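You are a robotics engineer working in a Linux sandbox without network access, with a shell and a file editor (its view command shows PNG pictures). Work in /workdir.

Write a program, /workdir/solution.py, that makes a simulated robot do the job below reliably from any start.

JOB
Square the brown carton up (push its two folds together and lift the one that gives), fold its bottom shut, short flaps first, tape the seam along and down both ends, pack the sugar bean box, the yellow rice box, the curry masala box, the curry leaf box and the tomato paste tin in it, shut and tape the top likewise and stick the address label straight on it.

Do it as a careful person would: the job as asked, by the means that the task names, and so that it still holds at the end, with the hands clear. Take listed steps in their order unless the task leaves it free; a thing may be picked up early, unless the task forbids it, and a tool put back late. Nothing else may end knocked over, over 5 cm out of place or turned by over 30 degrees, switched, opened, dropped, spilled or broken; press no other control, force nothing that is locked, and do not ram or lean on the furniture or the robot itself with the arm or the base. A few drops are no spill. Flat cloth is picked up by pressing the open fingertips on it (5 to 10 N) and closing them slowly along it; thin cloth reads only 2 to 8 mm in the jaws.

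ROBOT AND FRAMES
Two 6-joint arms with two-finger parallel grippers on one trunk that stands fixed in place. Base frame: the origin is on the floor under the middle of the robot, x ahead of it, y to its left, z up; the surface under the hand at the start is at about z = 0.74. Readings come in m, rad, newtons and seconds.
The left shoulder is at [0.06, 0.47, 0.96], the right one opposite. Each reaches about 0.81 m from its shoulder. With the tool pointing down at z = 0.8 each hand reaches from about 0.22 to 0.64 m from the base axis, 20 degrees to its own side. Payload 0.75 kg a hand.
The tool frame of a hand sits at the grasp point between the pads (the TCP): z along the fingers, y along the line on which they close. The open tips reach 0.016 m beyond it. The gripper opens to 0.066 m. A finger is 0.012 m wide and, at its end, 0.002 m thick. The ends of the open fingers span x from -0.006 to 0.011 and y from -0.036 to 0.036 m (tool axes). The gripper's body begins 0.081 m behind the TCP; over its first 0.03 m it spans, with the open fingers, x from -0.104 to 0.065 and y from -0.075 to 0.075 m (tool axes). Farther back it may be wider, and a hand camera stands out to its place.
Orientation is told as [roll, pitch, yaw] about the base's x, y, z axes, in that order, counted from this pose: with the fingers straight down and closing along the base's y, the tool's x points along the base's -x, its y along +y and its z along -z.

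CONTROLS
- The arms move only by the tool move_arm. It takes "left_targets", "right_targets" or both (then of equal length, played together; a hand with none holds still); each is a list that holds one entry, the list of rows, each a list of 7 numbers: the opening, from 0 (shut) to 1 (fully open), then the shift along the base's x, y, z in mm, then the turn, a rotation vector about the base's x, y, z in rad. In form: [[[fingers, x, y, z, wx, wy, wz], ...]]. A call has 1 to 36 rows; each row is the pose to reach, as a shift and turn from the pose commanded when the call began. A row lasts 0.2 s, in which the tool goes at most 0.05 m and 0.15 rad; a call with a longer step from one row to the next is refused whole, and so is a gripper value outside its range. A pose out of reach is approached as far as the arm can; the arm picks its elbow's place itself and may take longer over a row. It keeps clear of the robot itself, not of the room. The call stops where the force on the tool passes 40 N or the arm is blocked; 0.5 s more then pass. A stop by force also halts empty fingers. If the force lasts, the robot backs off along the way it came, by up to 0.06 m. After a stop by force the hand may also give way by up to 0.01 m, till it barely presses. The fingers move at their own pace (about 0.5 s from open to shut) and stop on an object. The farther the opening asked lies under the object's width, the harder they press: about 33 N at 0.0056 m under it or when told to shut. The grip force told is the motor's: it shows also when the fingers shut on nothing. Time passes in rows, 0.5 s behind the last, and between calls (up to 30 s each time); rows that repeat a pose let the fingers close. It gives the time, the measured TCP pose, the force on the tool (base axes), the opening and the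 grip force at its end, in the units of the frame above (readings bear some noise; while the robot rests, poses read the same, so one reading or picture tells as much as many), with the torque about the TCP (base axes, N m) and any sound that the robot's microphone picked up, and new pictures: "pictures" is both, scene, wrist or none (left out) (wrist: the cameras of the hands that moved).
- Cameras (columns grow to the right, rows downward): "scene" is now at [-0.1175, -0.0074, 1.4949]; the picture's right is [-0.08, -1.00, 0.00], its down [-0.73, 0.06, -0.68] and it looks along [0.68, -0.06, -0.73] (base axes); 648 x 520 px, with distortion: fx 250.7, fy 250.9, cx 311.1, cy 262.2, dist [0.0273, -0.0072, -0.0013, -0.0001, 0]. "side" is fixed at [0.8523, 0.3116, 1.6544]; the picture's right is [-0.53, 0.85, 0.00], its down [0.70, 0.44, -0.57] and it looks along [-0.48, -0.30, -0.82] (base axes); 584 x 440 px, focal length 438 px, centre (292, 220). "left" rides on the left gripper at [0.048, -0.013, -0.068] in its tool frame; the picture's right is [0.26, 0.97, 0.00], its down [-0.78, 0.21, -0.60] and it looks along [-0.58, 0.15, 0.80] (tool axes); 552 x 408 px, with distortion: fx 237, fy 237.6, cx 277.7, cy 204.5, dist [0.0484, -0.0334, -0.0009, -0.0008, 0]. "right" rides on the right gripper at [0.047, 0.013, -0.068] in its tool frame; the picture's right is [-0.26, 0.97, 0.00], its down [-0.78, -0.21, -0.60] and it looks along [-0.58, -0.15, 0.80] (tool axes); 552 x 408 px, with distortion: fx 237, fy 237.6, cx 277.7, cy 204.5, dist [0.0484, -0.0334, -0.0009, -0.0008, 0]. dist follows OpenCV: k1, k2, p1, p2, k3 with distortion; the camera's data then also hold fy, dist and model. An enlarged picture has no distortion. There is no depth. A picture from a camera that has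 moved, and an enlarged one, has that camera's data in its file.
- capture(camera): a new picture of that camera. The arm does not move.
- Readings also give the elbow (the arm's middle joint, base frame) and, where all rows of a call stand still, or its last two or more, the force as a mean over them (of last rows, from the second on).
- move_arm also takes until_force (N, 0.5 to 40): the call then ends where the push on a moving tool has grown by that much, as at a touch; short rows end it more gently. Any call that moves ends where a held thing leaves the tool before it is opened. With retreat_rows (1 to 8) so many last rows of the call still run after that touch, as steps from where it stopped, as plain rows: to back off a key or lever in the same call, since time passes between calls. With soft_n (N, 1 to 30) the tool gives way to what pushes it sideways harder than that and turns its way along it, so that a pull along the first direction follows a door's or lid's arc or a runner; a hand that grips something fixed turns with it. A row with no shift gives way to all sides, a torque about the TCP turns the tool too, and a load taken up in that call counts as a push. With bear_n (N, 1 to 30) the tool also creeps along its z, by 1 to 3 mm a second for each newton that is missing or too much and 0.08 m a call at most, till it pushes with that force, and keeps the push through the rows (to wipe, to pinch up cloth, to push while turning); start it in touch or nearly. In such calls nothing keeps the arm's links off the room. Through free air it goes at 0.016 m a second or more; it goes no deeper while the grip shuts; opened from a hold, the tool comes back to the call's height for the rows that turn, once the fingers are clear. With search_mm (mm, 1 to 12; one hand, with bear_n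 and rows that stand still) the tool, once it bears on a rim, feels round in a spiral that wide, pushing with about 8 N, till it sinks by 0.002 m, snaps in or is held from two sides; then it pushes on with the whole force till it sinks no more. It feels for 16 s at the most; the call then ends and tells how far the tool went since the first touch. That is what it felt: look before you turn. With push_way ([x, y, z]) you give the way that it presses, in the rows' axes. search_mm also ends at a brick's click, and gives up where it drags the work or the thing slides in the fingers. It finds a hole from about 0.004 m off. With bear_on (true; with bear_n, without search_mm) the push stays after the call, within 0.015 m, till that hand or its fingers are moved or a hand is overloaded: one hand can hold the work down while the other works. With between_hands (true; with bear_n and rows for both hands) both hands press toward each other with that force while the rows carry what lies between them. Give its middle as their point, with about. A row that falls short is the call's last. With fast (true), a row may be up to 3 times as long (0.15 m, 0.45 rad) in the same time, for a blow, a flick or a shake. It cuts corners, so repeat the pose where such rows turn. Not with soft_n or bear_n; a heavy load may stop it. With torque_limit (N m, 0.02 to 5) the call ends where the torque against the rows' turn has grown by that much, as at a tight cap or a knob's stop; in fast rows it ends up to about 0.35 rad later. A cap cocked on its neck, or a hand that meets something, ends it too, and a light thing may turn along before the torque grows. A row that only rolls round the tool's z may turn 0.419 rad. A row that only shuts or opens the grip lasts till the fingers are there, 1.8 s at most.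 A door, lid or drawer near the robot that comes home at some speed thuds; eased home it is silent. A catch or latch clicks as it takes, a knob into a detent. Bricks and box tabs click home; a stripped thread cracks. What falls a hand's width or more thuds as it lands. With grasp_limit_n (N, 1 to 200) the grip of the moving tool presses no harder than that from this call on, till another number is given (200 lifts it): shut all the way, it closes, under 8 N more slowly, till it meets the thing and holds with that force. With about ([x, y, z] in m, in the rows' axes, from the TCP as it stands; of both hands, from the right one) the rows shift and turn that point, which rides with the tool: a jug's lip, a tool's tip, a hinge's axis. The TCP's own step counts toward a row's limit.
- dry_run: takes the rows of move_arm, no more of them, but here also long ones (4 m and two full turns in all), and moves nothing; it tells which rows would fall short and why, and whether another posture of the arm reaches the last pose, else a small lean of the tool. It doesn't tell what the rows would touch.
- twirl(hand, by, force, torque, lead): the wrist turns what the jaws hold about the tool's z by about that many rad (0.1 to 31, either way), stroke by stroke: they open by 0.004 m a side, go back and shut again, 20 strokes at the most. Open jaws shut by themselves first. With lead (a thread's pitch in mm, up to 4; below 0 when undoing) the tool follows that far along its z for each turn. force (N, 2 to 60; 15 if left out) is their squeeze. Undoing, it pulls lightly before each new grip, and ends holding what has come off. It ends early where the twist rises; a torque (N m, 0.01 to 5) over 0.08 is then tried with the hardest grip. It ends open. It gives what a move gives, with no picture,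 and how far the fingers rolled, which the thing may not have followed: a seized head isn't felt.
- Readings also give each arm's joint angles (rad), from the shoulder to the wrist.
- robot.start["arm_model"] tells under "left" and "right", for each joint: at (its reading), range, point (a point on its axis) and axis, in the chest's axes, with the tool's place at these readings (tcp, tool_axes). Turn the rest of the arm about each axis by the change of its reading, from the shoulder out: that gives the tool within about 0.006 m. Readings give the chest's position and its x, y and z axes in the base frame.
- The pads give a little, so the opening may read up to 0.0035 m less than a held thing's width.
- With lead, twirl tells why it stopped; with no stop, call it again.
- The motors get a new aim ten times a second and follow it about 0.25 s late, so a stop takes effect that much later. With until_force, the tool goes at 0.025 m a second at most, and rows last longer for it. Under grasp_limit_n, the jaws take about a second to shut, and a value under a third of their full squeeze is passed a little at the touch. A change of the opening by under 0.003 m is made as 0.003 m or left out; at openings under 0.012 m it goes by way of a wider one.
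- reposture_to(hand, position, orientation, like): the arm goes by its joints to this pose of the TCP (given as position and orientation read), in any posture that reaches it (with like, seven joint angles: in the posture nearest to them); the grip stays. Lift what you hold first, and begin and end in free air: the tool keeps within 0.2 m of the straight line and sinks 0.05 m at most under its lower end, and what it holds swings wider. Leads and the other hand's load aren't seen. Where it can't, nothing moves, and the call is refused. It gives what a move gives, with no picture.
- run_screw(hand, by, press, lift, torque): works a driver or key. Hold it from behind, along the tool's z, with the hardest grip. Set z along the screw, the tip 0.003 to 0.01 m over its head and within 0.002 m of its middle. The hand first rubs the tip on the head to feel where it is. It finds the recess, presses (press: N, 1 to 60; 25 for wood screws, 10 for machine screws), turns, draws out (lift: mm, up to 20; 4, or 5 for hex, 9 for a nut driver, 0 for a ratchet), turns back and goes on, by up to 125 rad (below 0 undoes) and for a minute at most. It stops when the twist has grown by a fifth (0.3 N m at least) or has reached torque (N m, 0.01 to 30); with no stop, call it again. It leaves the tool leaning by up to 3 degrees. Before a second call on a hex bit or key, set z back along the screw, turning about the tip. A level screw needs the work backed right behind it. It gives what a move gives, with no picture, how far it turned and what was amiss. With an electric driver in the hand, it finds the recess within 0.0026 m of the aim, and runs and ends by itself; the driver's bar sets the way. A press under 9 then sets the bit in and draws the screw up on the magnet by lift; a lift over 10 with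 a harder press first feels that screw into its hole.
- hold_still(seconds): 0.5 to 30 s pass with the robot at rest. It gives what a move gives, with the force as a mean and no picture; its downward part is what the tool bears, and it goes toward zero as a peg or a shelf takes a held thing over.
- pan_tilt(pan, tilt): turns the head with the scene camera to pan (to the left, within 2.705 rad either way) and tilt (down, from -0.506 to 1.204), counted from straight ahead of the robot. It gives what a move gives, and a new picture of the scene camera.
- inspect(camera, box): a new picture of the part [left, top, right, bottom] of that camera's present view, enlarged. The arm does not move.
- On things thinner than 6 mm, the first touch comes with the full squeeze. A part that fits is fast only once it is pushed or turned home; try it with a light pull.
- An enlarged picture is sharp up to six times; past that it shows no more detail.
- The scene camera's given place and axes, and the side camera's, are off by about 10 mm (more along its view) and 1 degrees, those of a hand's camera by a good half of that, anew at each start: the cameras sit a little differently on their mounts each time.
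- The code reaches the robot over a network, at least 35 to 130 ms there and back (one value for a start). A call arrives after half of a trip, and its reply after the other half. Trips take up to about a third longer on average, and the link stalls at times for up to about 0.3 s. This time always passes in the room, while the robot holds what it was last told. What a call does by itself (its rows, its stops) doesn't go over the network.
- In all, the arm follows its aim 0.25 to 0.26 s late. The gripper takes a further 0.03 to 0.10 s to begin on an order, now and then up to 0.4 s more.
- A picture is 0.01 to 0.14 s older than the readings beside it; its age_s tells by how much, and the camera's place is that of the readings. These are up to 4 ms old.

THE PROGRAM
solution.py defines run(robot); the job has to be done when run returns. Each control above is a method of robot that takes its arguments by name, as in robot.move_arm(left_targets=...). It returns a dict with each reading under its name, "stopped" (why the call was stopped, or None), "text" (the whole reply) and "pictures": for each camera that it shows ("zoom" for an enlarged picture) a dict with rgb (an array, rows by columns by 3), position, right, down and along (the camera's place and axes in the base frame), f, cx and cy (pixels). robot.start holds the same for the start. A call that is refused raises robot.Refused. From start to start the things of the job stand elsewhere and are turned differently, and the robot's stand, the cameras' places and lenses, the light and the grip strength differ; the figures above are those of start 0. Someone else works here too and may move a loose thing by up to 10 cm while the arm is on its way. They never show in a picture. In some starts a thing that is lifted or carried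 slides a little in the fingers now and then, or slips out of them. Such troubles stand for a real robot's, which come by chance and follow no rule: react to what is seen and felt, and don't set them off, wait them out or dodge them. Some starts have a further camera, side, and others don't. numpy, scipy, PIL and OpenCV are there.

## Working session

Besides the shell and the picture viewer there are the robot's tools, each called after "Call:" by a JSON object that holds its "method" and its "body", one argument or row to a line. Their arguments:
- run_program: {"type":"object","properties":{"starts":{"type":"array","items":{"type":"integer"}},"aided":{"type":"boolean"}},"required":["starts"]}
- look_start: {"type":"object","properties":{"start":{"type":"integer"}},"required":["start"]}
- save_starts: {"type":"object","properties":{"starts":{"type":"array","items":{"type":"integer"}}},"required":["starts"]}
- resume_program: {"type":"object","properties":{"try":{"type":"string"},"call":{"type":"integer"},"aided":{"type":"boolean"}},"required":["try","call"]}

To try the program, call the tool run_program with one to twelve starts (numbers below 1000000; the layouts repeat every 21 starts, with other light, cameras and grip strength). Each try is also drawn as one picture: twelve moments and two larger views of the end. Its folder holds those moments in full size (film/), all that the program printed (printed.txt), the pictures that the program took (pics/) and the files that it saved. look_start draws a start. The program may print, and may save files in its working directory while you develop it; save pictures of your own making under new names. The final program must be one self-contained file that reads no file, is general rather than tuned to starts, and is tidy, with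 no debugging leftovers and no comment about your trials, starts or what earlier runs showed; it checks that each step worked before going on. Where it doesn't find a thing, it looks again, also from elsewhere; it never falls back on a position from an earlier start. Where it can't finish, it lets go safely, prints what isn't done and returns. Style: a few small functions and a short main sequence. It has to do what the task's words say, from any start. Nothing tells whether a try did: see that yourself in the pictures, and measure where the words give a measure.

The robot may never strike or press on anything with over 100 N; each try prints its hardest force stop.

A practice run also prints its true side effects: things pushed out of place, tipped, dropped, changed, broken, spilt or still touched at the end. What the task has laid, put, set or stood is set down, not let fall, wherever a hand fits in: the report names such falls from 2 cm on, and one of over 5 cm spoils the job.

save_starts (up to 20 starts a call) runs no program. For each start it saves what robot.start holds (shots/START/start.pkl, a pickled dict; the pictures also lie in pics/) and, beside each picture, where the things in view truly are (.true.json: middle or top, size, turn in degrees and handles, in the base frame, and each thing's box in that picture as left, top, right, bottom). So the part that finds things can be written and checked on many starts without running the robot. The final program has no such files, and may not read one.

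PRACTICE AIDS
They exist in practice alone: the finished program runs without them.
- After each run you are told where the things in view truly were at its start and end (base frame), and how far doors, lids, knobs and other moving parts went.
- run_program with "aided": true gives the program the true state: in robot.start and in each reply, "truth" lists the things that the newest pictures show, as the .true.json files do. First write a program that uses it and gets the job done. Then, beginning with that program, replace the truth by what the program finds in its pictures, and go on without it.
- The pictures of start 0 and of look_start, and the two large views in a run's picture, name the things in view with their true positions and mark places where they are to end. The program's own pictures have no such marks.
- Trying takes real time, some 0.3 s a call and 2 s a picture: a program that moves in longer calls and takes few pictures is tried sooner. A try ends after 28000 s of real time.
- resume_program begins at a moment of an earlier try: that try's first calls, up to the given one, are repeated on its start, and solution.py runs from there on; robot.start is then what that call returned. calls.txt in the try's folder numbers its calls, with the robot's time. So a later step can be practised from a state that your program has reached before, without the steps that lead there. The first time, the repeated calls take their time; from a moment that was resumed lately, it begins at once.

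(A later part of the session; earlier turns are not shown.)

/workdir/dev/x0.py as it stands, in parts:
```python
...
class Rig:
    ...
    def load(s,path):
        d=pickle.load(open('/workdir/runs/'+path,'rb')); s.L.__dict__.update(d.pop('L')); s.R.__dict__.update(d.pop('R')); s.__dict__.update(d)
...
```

View /workdir/tmp/m.png

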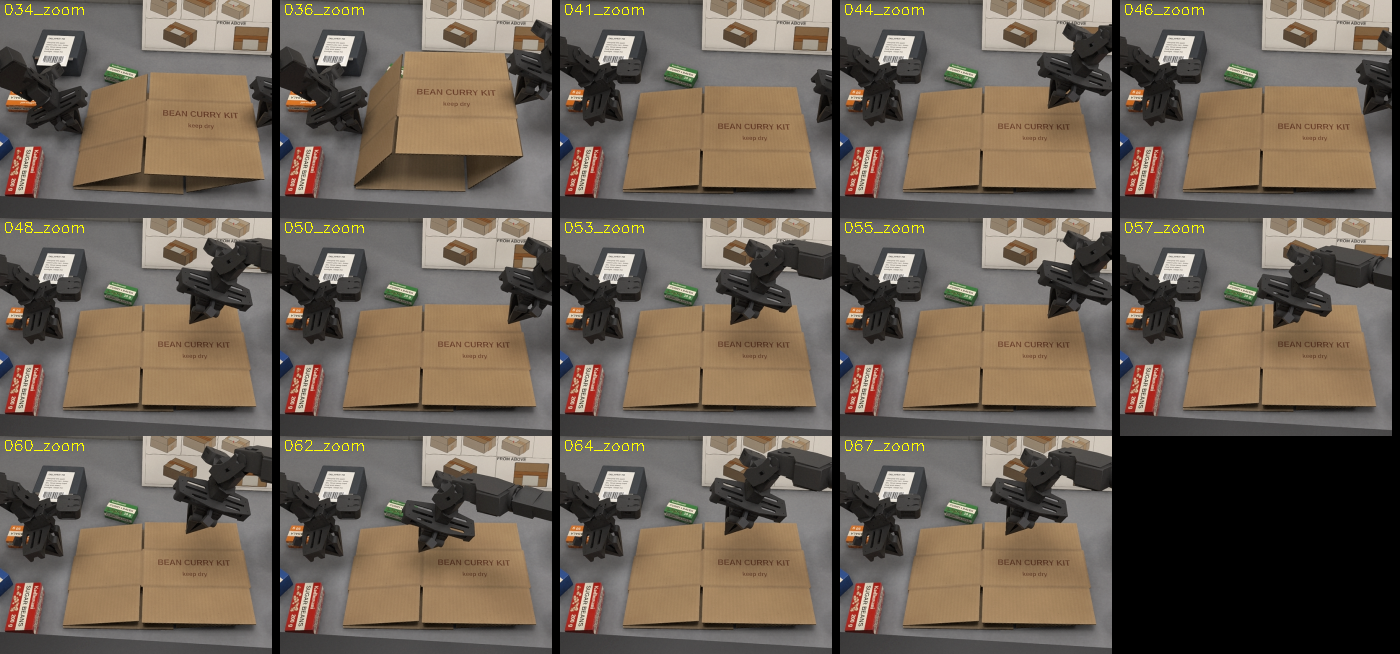

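```bash
cd /workdir && ls && cat dev/core.py && cat dev/dbg.py && cat b.sh l.sh
```

```text
__pycache__
b.sh
dev
l.sh
mont.py
pics
runs
shots
solution.py
start0
tmp
import cv2
import numpy as np
from scipy.optimize import least_squares
from scipy.spatial.transform import Rotation

X, Y, Z = np.eye(3)
TABLE = 0.74
DOWN = np.diag([-1.0, 1.0, -1.0])
ROW_TIME = 0.2
JOINT_LIMITS = np.array([[-3.05, 3.05], [-1.81, 1.22], [0.04, 3.10], [-3.05, 3.05], [-1.83, 2.19], [-3.05, 3.05]])
JOINT_STIFFNESS = np.array([250.0, 270.0, 250.0, 80.0, 120.0, 60.0])


class Failed(Exception):
    """A step of the job could not be done."""


# ---------------------------------------------------------------- geometry

def vec(*values):
    return np.array(values, float)


def norm(v):
    return float(np.linalg.norm(v))


def unit(v):
    return np.asarray(v, float) / np.linalg.norm(v)


def turn(rotation_vector):
    return Rotation.from_rotvec(rotation_vector).as_matrix()


def rot(axis, degrees):
    return turn(unit(axis) * np.radians(degrees))


def rotvec(R):
    return Rotation.from_matrix(R).as_rotvec()


def tool(along, closing):
    """Tool axes with the fingers pointing along one direction and closing along another."""
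    z = unit(along)
    y = unit(closing - np.dot(closing, z) * z)
    return np.column_stack([np.cross(y, z), y, z])


def about_y(a):
    c, s = np.cos(a), np.sin(a)
    return np.array([[c, 0, s], [0, 1, 0], [-s, 0, c]])


def about_z(a):
    c, s = np.cos(a), np.sin(a)
    return np.array([[c, -s, 0], [s, c, 0], [0, 0, 1]])


def wrap(a, period=2 * np.pi):
    return (a + period / 2) % period - period / 2


# ---------------------------------------------------------------- arms

def chain(side, q):
    """Tool position and axes, and the points and axes of the six joints (side: 1 right, -1 left)."""
    shoulder = vec(0.06, -0.47 * side, 0.96)
    upper = about_z(side * q[0]) @ about_y(q[1])
    elbow = shoulder + upper @ vec(0.0595, 0, 0.3)
    fore = upper @ about_y(q[2])
    wrist = elbow + 0.3 * fore[:, 2]
    hand = fore @ about_z(side * q[3]) @ about_y(q[4])
    points = np.array([shoulder, shoulder, elbow, wrist, wrist, wrist])
    axes = np.array([side * Z, upper[:, 1], upper[:, 1], side * fore[:, 2], hand[:, 1], side * hand[:, 2]])
    return wrist + 0.1998 * hand[:, 2], hand @ about_z(side * q[5]), points, axes


def joints_for(side, p, R, near=None):
    """Joint angles for a tool pose; of the two wrist postures, the one nearer to the given angles."""
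    d = p - 0.1998 * R[:, 2] - vec(0.06, -0.47 * side, 0.96)
    upper, offset = np.hypot(0.0595, 0.3), np.arctan2(0.0595, 0.3)
    waist = np.arctan2(d[1], d[0])
    bend = np.arccos(np.clip((d @ d - upper ** 2 - 0.09) / (0.6 * upper), -1, 1))
    lean = np.arctan2(np.hypot(d[0], d[1]), d[2]) - np.arctan2(0.3 * np.sin(bend), upper + 0.3 * np.cos(bend))
    M = (about_z(waist) @ about_y(lean + bend)).T @ R
    options = [vec(side * waist, lean - offset, bend + offset, side * np.arctan2(f * M[1, 2], f * M[0, 2]),
                   f * np.arccos(np.clip(M[2, 2], -1, 1)), side * np.arctan2(f * M[2, 1], -f * M[2, 0]))
               for f in (1, -1)]
    if near is None:
        return options[0]
    return min((near + wrap(q - near) for q in options), key=lambda q: norm(q - near))


def joint_margin(q):
    """How far (rad) a posture is from joint limits and from a stretched elbow."""
    return min((q - JOINT_LIMITS[:, 0]).min(), (JOINT_LIMITS[:, 1] - q).min(), q[2] - 0.35)


class Arm:
    """One arm, with a model of how far its soft joints trail their command."""

    def __init__(self, name, side):
        self.name, self.side = name, side
        self.grip = 1.0
        self.offset = np.zeros(6)
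        self.way = np.zeros(6)
        self.trim = np.zeros(6)
        self.load = (0.0, np.zeros(3))
        self.friction = vec(0.003, 0.018, 0.0075, 0.002, 0.003, 0.003)
        self.sag = vec(0, 0.0031, 0.0012, 0.012, 0.006, 0)
        self.doubt = [np.diag([(0.4 * f) ** 2, (0.3 * s) ** 2]) for f, s in zip(self.friction, self.sag)]

    def read(self, reply):
        n = self.name
        self.read_p = vec(*reply[n + '_position'])
        self.read_R = Rotation.from_euler('xyz', reply[n + '_orientation']).as_matrix() @ DOWN
        coarse = np.delete(vec(*reply[n + '_joint angles']), 2)
        fine = joints_for(self.side, self.read_p, self.read_R, coarse)
        self.q = (fine if np.abs(fine - coarse).max() < 0.008 else coarse) + self.offset
        self.p, self.R = chain(self.side, self.q)[:2]
        self.force = vec(*reply[n + '_contact_force'])
        self.width = reply[n + '_gripper_width']

    def terms(self, q, way):
        """Per joint: friction term, own weight's torque, and the give under what the hand carries."""
        p, R, points, axes = chain(self.side, q)

        def torque(weight, at):
            return np.einsum('ij,ij->i', axes, np.cross(at - points, weight * Z))

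        own = (torque(3.9, points[2]) * [1, 1, 0, 0, 0, 0]
               + torque(9.8, (points[2] + points[3]) / 2) * [1, 1, 1, 0, 0, 0] + torque(8.8, p - 0.12 * R[:, 2]))
        carried = torque(self.load[0], p + R @ self.load[1])
        drag = way * vec(1, 0.62 + 0.06 * abs(own[1] + carried[1]), 1, 1, 1, 1)
        return drag, own, carried / JOINT_STIFFNESS

    def lead(self, q, way):
        """How far the command has to lie beyond the joint angles wanted."""
        drag, own, give = self.terms(q, way)
        return self.friction * drag + self.sag * own + give

    def command(self, q, way):
        return chain(self.side, q - self.offset + self.lead(q, way) + self.trim)[:2]

    def observed_lead(self):
        return joints_for(self.side, *self.sent, self.q) + self.offset - self.q

    def learn(self, moved):
        """Refine the joint model after a move through free air."""
        miss = self.observed_lead() - self.lead(self.q, self.way)
        drag, own, _ = self.terms(self.q, self.way)
        for i in np.flatnonzero(moved & (np.abs(miss) < 0.025)):
            h = vec(drag[i], own[i])
            gain = self.doubt[i] @ h / (h @ self.doubt[i] @ h + 0.003 ** 2)
            self.friction[i] += gain[0] * miss[i]
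            self.sag[i] += gain[1] * miss[i]
            self.doubt[i] = self.doubt[i] - np.outer(gain, h @ self.doubt[i])

    def aim_at(self, q):
        self.aim_q = q
        self.aim_p, self.aim_R = chain(self.side, q)[:2]

    def resume_from_reading(self):
        """After a stop the command is not told; take it from where the arm rests."""
        self.way, self.trim = np.zeros(6), np.zeros(6)
        self.aim_at(self.q)
        self.sent = self.command(self.q, self.way)


def lay_rows(paths, speed, spin, by_joints):
    """Cut each arm's waypoints (position, axes, grip; None keeps a value) into rows of joint angles and grip."""
    now = {a: (a.aim_p, a.aim_R, a.grip, a.aim_q) for a in paths}
    rows = {a: [] for a in paths}
    for k in range(max(map(len, paths.values()))):
        goal, count = {}, 1.0
        for a, path in paths.items():
            given = tuple(path[min(k, len(path) - 1)]) + (None, None)
            p, R, grip = (old if new is None else new for new, old in zip(given[:3], now[a]))
            q = joints_for(a.side, p, R, None if by_joints else now[a][3])
            goal[a] = (p, R, grip, q)
            count = max(count, norm(p - now[a][0]) / speed / ROW_TIME, norm(rotvec(R @ now[a][1].T)) / spin / ROW_TIME,
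                        np.abs(q - now[a][3]).max() / spin / ROW_TIME if by_joints else 0)
        count = int(np.ceil(count - 1e-6))
        for a in paths:
            (p0, R0, _, q0), (p1, R1, grip, q1) = now[a], goal[a]
            q = q0
            for t in np.arange(1, count + 1) / count:
                q = q0 + t * (q1 - q0) if by_joints else joints_for(
                    a.side, p0 + t * (p1 - p0), turn(t * rotvec(R1 @ R0.T)) @ R0, q)
                rows[a].append((q, grip))
            now[a] = (p1, R1, grip, q)
    return rows


class Rig:
    """The robot: both arms and the cameras."""

    def __init__(self, robot):
        self.robot = robot
        self.left, self.right = Arm('left', -1), Arm('right', 1)
        self.arms = (self.left, self.right)
        self.note(robot.start)

    def note(self, reply):
        if 'left_position' in reply:
            for arm in self.arms:
                arm.read(reply)
        return reply

    def call(self, name, **arguments):
        return self.note(getattr(self.robot, name)(**arguments))

    def anchor(self, arm, p=None, R=None, like=None):
        """Go to an absolute pose in free air, so that the command is known exactly."""
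        q = joints_for(arm.side, arm.aim_p if p is None else p, arm.aim_R if R is None else R,
                       arm.q if like is None else like)
        arm.way, arm.trim = np.zeros(6), np.zeros(6)
        p, R = arm.command(q, arm.way)
        self.call('reposture_to', hand=arm.name, position=p.tolist(), like=np.insert(q, 2, 0).tolist(),
                  orientation=Rotation.from_matrix(R @ DOWN).as_euler('xyz').tolist())
        arm.sent = (p, R)
        arm.aim_at(q)

    def play(self, rows, **options):
        """Send rows of (joint angles, grip, friction way); False if the robot stopped them."""
        poses = {a: [a.sent] for a in rows}
        plan = {a: [] for a in rows}
        for k in range(len(next(iter(rows.values())))):
            goal = {a: a.command(rows[a][k][0], rows[a][k][2]) for a in rows}
            parts = int(max(max(norm(goal[a][0] - poses[a][-1][0]) / 0.049,
                                norm(rotvec(goal[a][1] @ poses[a][-1][1].T)) / 0.148) for a in rows)) + 1
            for a in rows:
                (p0, R0), (p1, R1) = poses[a][-1], goal[a]
                for t in np.arange(1, parts + 1) / parts:
                    poses[a].append((p0 + t * (p1 - p0), turn(t * rotvec(R1 @ R0.T)) @ R0))
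                    plan[a].append((poses[a][-1], rows[a][k]))
        total = len(next(iter(plan.values())))
        for part in np.array_split(np.arange(total), -(-total // 36)):
            targets = {a.name + '_targets': [[[float(plan[a][k][1][1]), *(1000 * (plan[a][k][0][0] - a.sent[0])).tolist(),
                                               *rotvec(plan[a][k][0][1] @ a.sent[1].T).tolist()] for k in part]]
                       for a in rows}
            reply = self.call('move_arm', **targets, **options)
            for a in rows:
                a.sent, (q, a.grip, a.way) = plan[a][part[-1]]
                a.aim_at(q)
            if reply['stopped']:
                for a in rows:
                    a.resume_from_reading()
                return False
        return True

    def move(self, paths, speed=0.2, spin=0.7, hold=0, free=False, by_joints=False, **options):
        """Move the arms through their waypoints together; free says that they touch nothing at the end."""
        rows, travel = {}, {}
        for arm, laid in lay_rows(paths, speed, spin, by_joints).items():
            q0, way, run = arm.aim_q, arm.way, np.zeros(6)
            rows[arm] = []
            for q, grip in laid + laid[-1:] * hold:
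                step = q - q0
                run = np.where(step * run < 0, step, run + step)
                q0, way = q, np.clip(way + step / 0.0015, -1, 1)
                rows[arm].append((q, grip, way))
            travel[arm] = np.abs(run) > 0.03
            if free:
                arm.trim = np.zeros(6)
        done = self.play(rows, **options)
        if done and free:
            for arm in paths:
                arm.learn(travel[arm])
        return done

    def go(self, arm, p=None, R=None, grip=None, **options):
        return self.move({arm: [(p, R, grip)]}, **options)

    def shift(self, arm, d, **options):
        return self.go(arm, arm.aim_p + d, **options)

    def settle(self, *arms, within=0.0015, tries=2):
        """In free air, take out what is left of the joints' lag."""
        for _ in range(tries):
            rows = {}
            for a in arms:
                if norm(a.aim_p - a.p) > within or norm(rotvec(a.aim_R @ a.R.T)) > 8 * within:
                    error = a.aim_q - a.q
                    way = np.where(np.abs(error) > 0.0015, np.sign(error), a.way)
                    seen = a.observed_lead() - a.lead(a.q, a.way)
                    a.trim = np.where(way * a.way > 0, seen, 0.3 * seen).clip(-0.03, 0.03)
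                    rows[a] = [(a.aim_q, a.grip, way)] * 2
            if rows:
                self.play(rows)


# ---------------------------------------------------------------- cameras

def camera_axes(pic):
    return np.column_stack([pic['right'], pic['down'], pic['along']])


def moved_camera(pic, shift, rotation):
    R = turn(rotation)
    return dict(pic, position=pic['position'] + shift, right=R @ pic['right'], down=R @ pic['down'],
                along=R @ pic['along'])


def project(pic, points):
    d = (np.asarray(points, float) - pic['position']) @ camera_axes(pic)
    depth = np.maximum(d[..., 2], 1e-3)
    x, y = d[..., 0] / depth, d[..., 1] / depth
    if 'dist' in pic:
        k1, k2, p1, p2, k3 = pic['dist']
        r = np.minimum(x * x + y * y, 2.6)
        s = 1 + r * (k1 + r * (k2 + r * k3))
        x, y = x * s + 2 * p1 * x * y + p2 * (r + 2 * x * x), y * s + p1 * (r + 2 * y * y) + 2 * p2 * x * y
    return np.stack([pic['cx'] + pic['f'] * x, pic['cy'] + pic.get('fy', pic['f']) * y], -1)


def rays(pic, pixels):
    K = np.array([[pic['f'], 0, pic['cx']], [0, pic.get('fy', pic['f']), pic['cy']], [0, 0, 1.0]])
    xy = cv2.undistortPoints(np.asarray(pixels, float).reshape(-1, 1, 2), K,
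                             np.asarray(pic.get('dist', np.zeros(5)), float)).reshape(-1, 2)
    d = np.c_[xy, np.ones(len(xy))] @ camera_axes(pic).T
    return (d / np.linalg.norm(d, axis=1)[:, None]).reshape(np.shape(pixels)[:-1] + (3,))


def on_level(pic, pixels, z):
    d = rays(pic, pixels)
    return pic['position'] + d * ((z - pic['position'][2]) / d[..., 2])[..., None]


def sample(image, pixels):
    pixels = np.asarray(pixels, np.float32)
    grid = pixels.reshape(-1, pixels.shape[-2], 2) - np.float32(0.5)
    return cv2.remap(image, grid[..., 0], grid[..., 1], cv2.INTER_LINEAR).reshape(pixels.shape[:-1] + image.shape[2:])

# ---- development helpers
import pickle, os
np.set_printoptions(precision=4, suppress=True, linewidth=200)
_log=open('log.txt','w',buffering=1)
def log(*a): print(*a,file=_log)
class DRig(Rig):
    def __init__(s,robot,ck=None):
        s.T={}; s.n=0; s.cams=robot.start['pictures'] ; s.k={}
        Rig.__init__(s,robot)
        if ck:
            d=pickle.load(open('/workdir/runs/'+ck+'.pkl','rb'))
            s.left.__dict__.update(d.pop('left')); s.right.__dict__.update(d.pop('right')); s.__dict__.update(d)
    def note(s,r):
        s.last=r; s.t=r.get('t',getattr(s,'t',0))
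        for t in r.get('truth') or []: s.T[t['name'].replace('brown carton ','')]=t
        if r.get('stopped'): log(f'[{s.n}]  STOP',r['stopped'][:130])
        extra=[l for l in r['text'].split('\n') if not l.startswith(('left_','right_','t:','chest','head','left joints','right joints','stop')) and 'times; it' not in l and l and l!='taken']
        if extra: log(f'[{s.n}]  text:',str(extra)[:300])
        return Rig.note(s,r)
    def call(s,name,**kw):
        s.n+=1; return Rig.call(s,name,**kw)
    def show(s,tag='',*hs):
        for h in hs or s.arms:
            log(f'[{s.n}] {tag} {h.name[0]} p{np.round(h.p,3)} dp{np.round((h.p-h.aim_p)*1000).astype(int)} dR{np.round(np.degrees(rotvec(h.R@h.aim_R.T)),1)} f{np.round(h.force).astype(int)} w{h.width} q{np.round(h.q,1)}')
    def snap(s,cam,box=None):
        r=s.call('inspect',camera=cam,box=[int(b) for b in box]) if box else s.call('capture',camera=cam)
        return r['pictures']['zoom' if box else cam]
    def zoom(s,cam,p,half):
        c=s.cams[cam]; u,v=project(c,p); H,W=c['rgb'].shape[:2]; a=c['f']*half/((p-c['position'])@c['along']); b=a*H/W
        return s.snap(cam,[max(0,u-a),max(0,v-b),min(W,u+a),min(H,v+b)])
    def ang(s,tag=''):
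        sh=lambda n:''.join(w[0] if w!='back' else 'k' for w in n.split()[2:])
        log(f'[{s.n}]',tag,' '.join(sorted(f"{sh(t['name'])}={t['now']:.1f}" for t in s.last.get('truth',[]) if 'now' in t)),*[(t['centre'],t['yaw'],t['tilt']) for t in s.last.get('truth',[]) if t['name']=='brown carton'])
    def thing(s,name):
        t=[t for t in s.last.get('truth',[]) if name in t['name']]
        log(f'[{s.n}]',[{k:v for k,v in a.items() if k!='name'} for a in t])
    def save(s):
        d=dict(s.__dict__); d.pop('robot'); d.pop('last'); d.pop('arms'); d['left']=s.left.__dict__; d['right']=s.right.__dict__
        pickle.dump(d,open(f'ck{s.n}.pkl','wb')); log('checkpoint',s.n)
def rectify(c,o,a,b,na,nb,step):
    A,B=np.meshgrid(np.arange(-na,na+1)*step,np.arange(-nb,nb+1)*step)
    return sample(c['rgb'],project(c,o+A[...,None]*a+B[...,None]*b))
def park(g):
    for h in g.arms: g.anchor(h,vec(.33,-.42*h.side,1.05),DOWN)
def flat_truth(g):
    c=g.T['brown carton']; a=np.radians(c['yaw']); u=vec(np.cos(a),np.sin(a),0); C=vec(*c['centre']); C[2]=TABLE
    return C,u,np.cross(Z,u)
#!/bin/bash
cat /workdir/dev/core.py /workdir/dev/dbg.py "$@" > /workdir/solution.py && python3 -m py_compile /workdir/solution.py
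#!/bin/bash
d=$(ls -dt /workdir/runs/* | head -1); echo $d $(date +%H:%M); cut -c1-${1:-170} $d/log.txt
```

```bash
cd /workdir && cat dev/e7.py && cat dev/e8.py && ls runs && cat mont.py
```

```text
def run(robot):
    g=DRig(robot); L,R=g.arms; park(g)
    C,u,n=flat_truth(g)
    lf=C-u*.122; rf=C+u*.292
    RL=tool(-Z+u*.5,-u); RR=tool(-Z-u*.5,-u)
    tl=lambda p:p-.016*RL[:,2]; tr=lambda p:p-.016*RR[:,2]
    g.move({L:[(tl(lf-u*.015+Z*.12),RL,0),(tl(lf-u*.015+Z*.03),)],R:[(tr(rf+u*.015+Z*.12),RR,0),(tr(rf+u*.015+Z*.03),)]},free=True)
    g.move({L:[(tl(lf-u*.015-Z*.007),)],R:[(tr(rf+u*.012),)]},speed=.05); g.show('down')
    pl,pr=[vec(*h.aim_p[:2],h.p[2]) for h in (L,R)]
    g.move({L:[(pl+Z*.002,)],R:[(pr+Z*.002,)]}); g.save()
    for hl,hr in ((.0015,.008),(.0015,.0095),(.0015,.0065),(.003,.008)):
        g.move({L:[(pl+Z*hl,)],R:[(pr+Z*hr,)]},speed=.05); g.settle(L,R,within=.001)
        for k in range(12):
            d=.006 if k<1 else .002
            g.move({L:[(L.aim_p+u*d+Z*(pl[2]+hl-L.p[2]),)],R:[(R.aim_p-u*d+Z*(pr[2]+hr-R.p[2]),)]},speed=.03)
            if min(-L.force@u,R.force@u)>20: break
        g.show(f'push {hl} {hr} {k}'); g.zoom('scene',rf,.06); g.ang()
        for k in range(3):
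            g.shift(R,Z*.007-u*.001,speed=.03); g.snap('scene'); g.ang(f'{R.force} {R.p[2]-pr[2]:.4f}')
        if g.T['left wall']['now']>4: g.save(); break
        g.shift(R,-Z*.02,speed=.03); g.move({L:[(pl+Z*hl,)],R:[(pr+Z*hr,)]},speed=.05)
def run(robot):
    g=DRig(robot,'010_start11/ck27'); L,R=g.arms
    C,u,n=flat_truth(g)
    hinge=C+u*.12+Z*.0035; RR=R.aim_R
    tip0=R.p+.016*R.R[:,2]; d=tip0-hinge; log('tip',d@u,d[2],d@n)
    t0=np.radians(9.1); off=tip0-(hinge+.17*(u*np.cos(t0)+Z*np.sin(t0)))
    def at(th,r=.17,inn=0):
        t=np.radians(th); return hinge+r*(u*np.cos(t)+Z*np.sin(t))+off-u*inn-.016*RR[:,2]
    look=lambda tag:(g.zoom('scene',C+u*.02+Z*.08,.3),g.ang(tag))
    g.move({R:[(at(15,inn=.008),),(at(22,inn=.006)-Z*.002,),(at(30,inn=.005)-Z*.005,)]},speed=.04); g.show('30'); look(30)
    g.move({R:[(at(40,inn=.003)-Z*.01,),(at(50)-Z*.015,),(at(60)-Z*.02,)]},speed=.05); g.show('60'); look(60); g.save()
    g.go(L,L.aim_p-u*.05+Z*.05); g.go(L,L.aim_p,tool(-Z+u*.3,n)); 
    g.go(R,at(45)-Z*.02+u*.03); look('rel60')
    for th in (75,90,105,120,135):
        g.move({R:[(at(th-15,.15),),(at(th-7,.15),),(at(th,.15),)]},speed=.06); look(th)
        g.shift(R,.08*(u*np.sin(np.radians(th))-Z*np.cos(np.radians(th)))); look(f'rel{th}')
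    g.call('hold_still',seconds=10); look('later')
002_start0
003_start11
004_start11
005_start11
005_start5
006_start11
007_start11
008_start11
009_start11
010_start11
011_start11
import sys,glob,cv2,numpy as np,os
# mont.py run pattern cols width
run=sorted(glob.glob('/workdir/runs/*'),key=os.path.getmtime)[-1] if sys.argv[1]=='last' else glob.glob('/workdir/runs/'+sys.argv[1]+'*')[0]
fs=[]
for pat in sys.argv[2].split(','): fs+=sorted(glob.glob(run+'/'+(pat if '/' in pat else 'pics/'+pat)+('' if pat.endswith('g') else '*.png')))
cols=int(sys.argv[3]) if len(sys.argv)>3 else 3; W=int(sys.argv[4]) if len(sys.argv)>4 else 480; H=int(W*.78)
ims=[]
for f in fs:
    im=cv2.imread(f); k=min(W/im.shape[1],H/im.shape[0]); im=cv2.resize(im,None,fx=k,fy=k,interpolation=cv2.INTER_AREA)
    g=np.clip(110/max(im.mean(),1),1,1.8); im=np.clip(255*(im/255.)**(1/g**.8),0,255).astype(np.uint8)
    c=np.zeros((H,W,3),np.uint8); c[:im.shape[0],:im.shape[1]]=im[:H,:W]
    cv2.putText(c,os.path.basename(f)[:-4],(3,14),0,.5,(0,255,255),1); ims.append(c)
while len(ims)%cols: ims.append(np.zeros((H,W,3),np.uint8))
cv2.imwrite('/workdir/tmp/m.png',np.vstack([np.hstack(ims[i:i+cols]) for i in range(0,len(ims),cols)])); print(run,len(fs))
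```

View /workdir/start0/pics/000_scene.png

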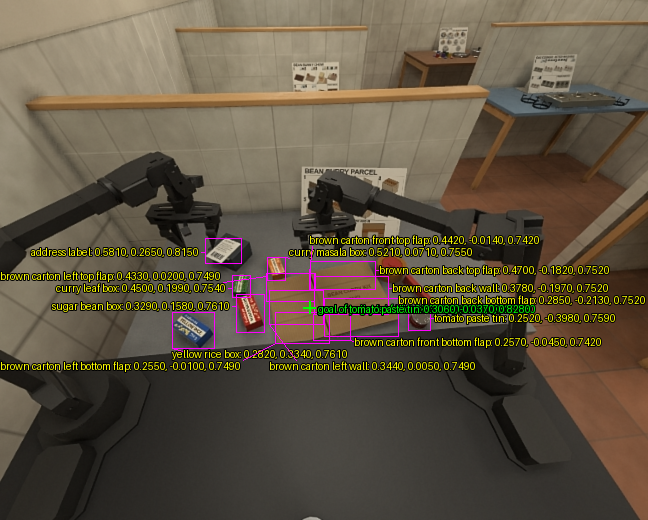

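View /workdir/start0/pics/000_side.png

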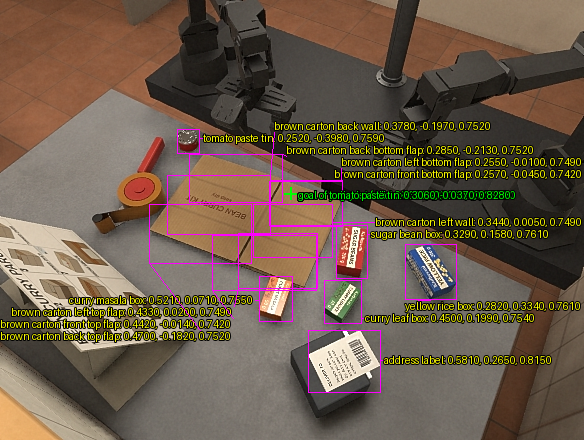

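```bash
cd /workdir && ls runs/011_start11 runs/002_start0/pics runs/003_start11/pics; cat runs/011_start11/printed.txt | head -50; cat shots/11/*scene.true.json 2>/dev/null | head -c 5000; ls shots/11 shots/11/*
```

```text
runs/002_start0/pics:
000_left.json
000_left.png
000_right.json
000_right.png
000_scene.json
000_scene.png
000_side.json
000_side.png
001_left.json
001_left.png
001_right.json
001_right.png
001_scene.json
001_scene.png
002_zoom.json
002_zoom.png
003_zoom.json
003_zoom.png
004_zoom.json
004_zoom.png
005_zoom.json
005_zoom.png
006_zoom.json
006_zoom.png
007_zoom.json
007_zoom.png

runs/003_start11/pics:
000_left.json
000_left.png
000_right.json
000_right.png
000_scene.json
000_scene.png
000_side.json
000_side.png
004_zoom.json
004_zoom.png
005_zoom.json
005_zoom.png
006_left.json
006_left.png
007_right.json
007_right.png
011_zoom.json
011_zoom.png
012_zoom.json
012_zoom.png
013_zoom.json
013_zoom.png
014_zoom.json
014_zoom.png
015_left.json
015_left.png
016_right.json
016_right.png

runs/011_start11:
calls.txt
ck31.pkl
film
film.png
log.txt
pics
printed.txt
solution.py
shots/11/start.pkl

shots/11:
pics
start.pkl

shots/11/pics:
000_left.json
000_left.png
000_left.true.json
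000_right.json
000_right.png
000_right.true.json
000_scene.json
000_scene.png
000_scene.true.json
000_side.json
000_side.png
000_side.true.json
```

```bash
cd /workdir && python3 mont.py 002 '*zoom' 3 600; cp tmp/m.png tmp/m1.png; python3 mont.py 003 '*zoom' 3 600; python3 -c "
import json
for t in json.load(open('shots/11/pics/000_scene.true.json')): print(t)
" | cut -c1-400
```

```text
/workdir/runs/002_start0 6
/workdir/runs/003_start11 6
time_s
things
```

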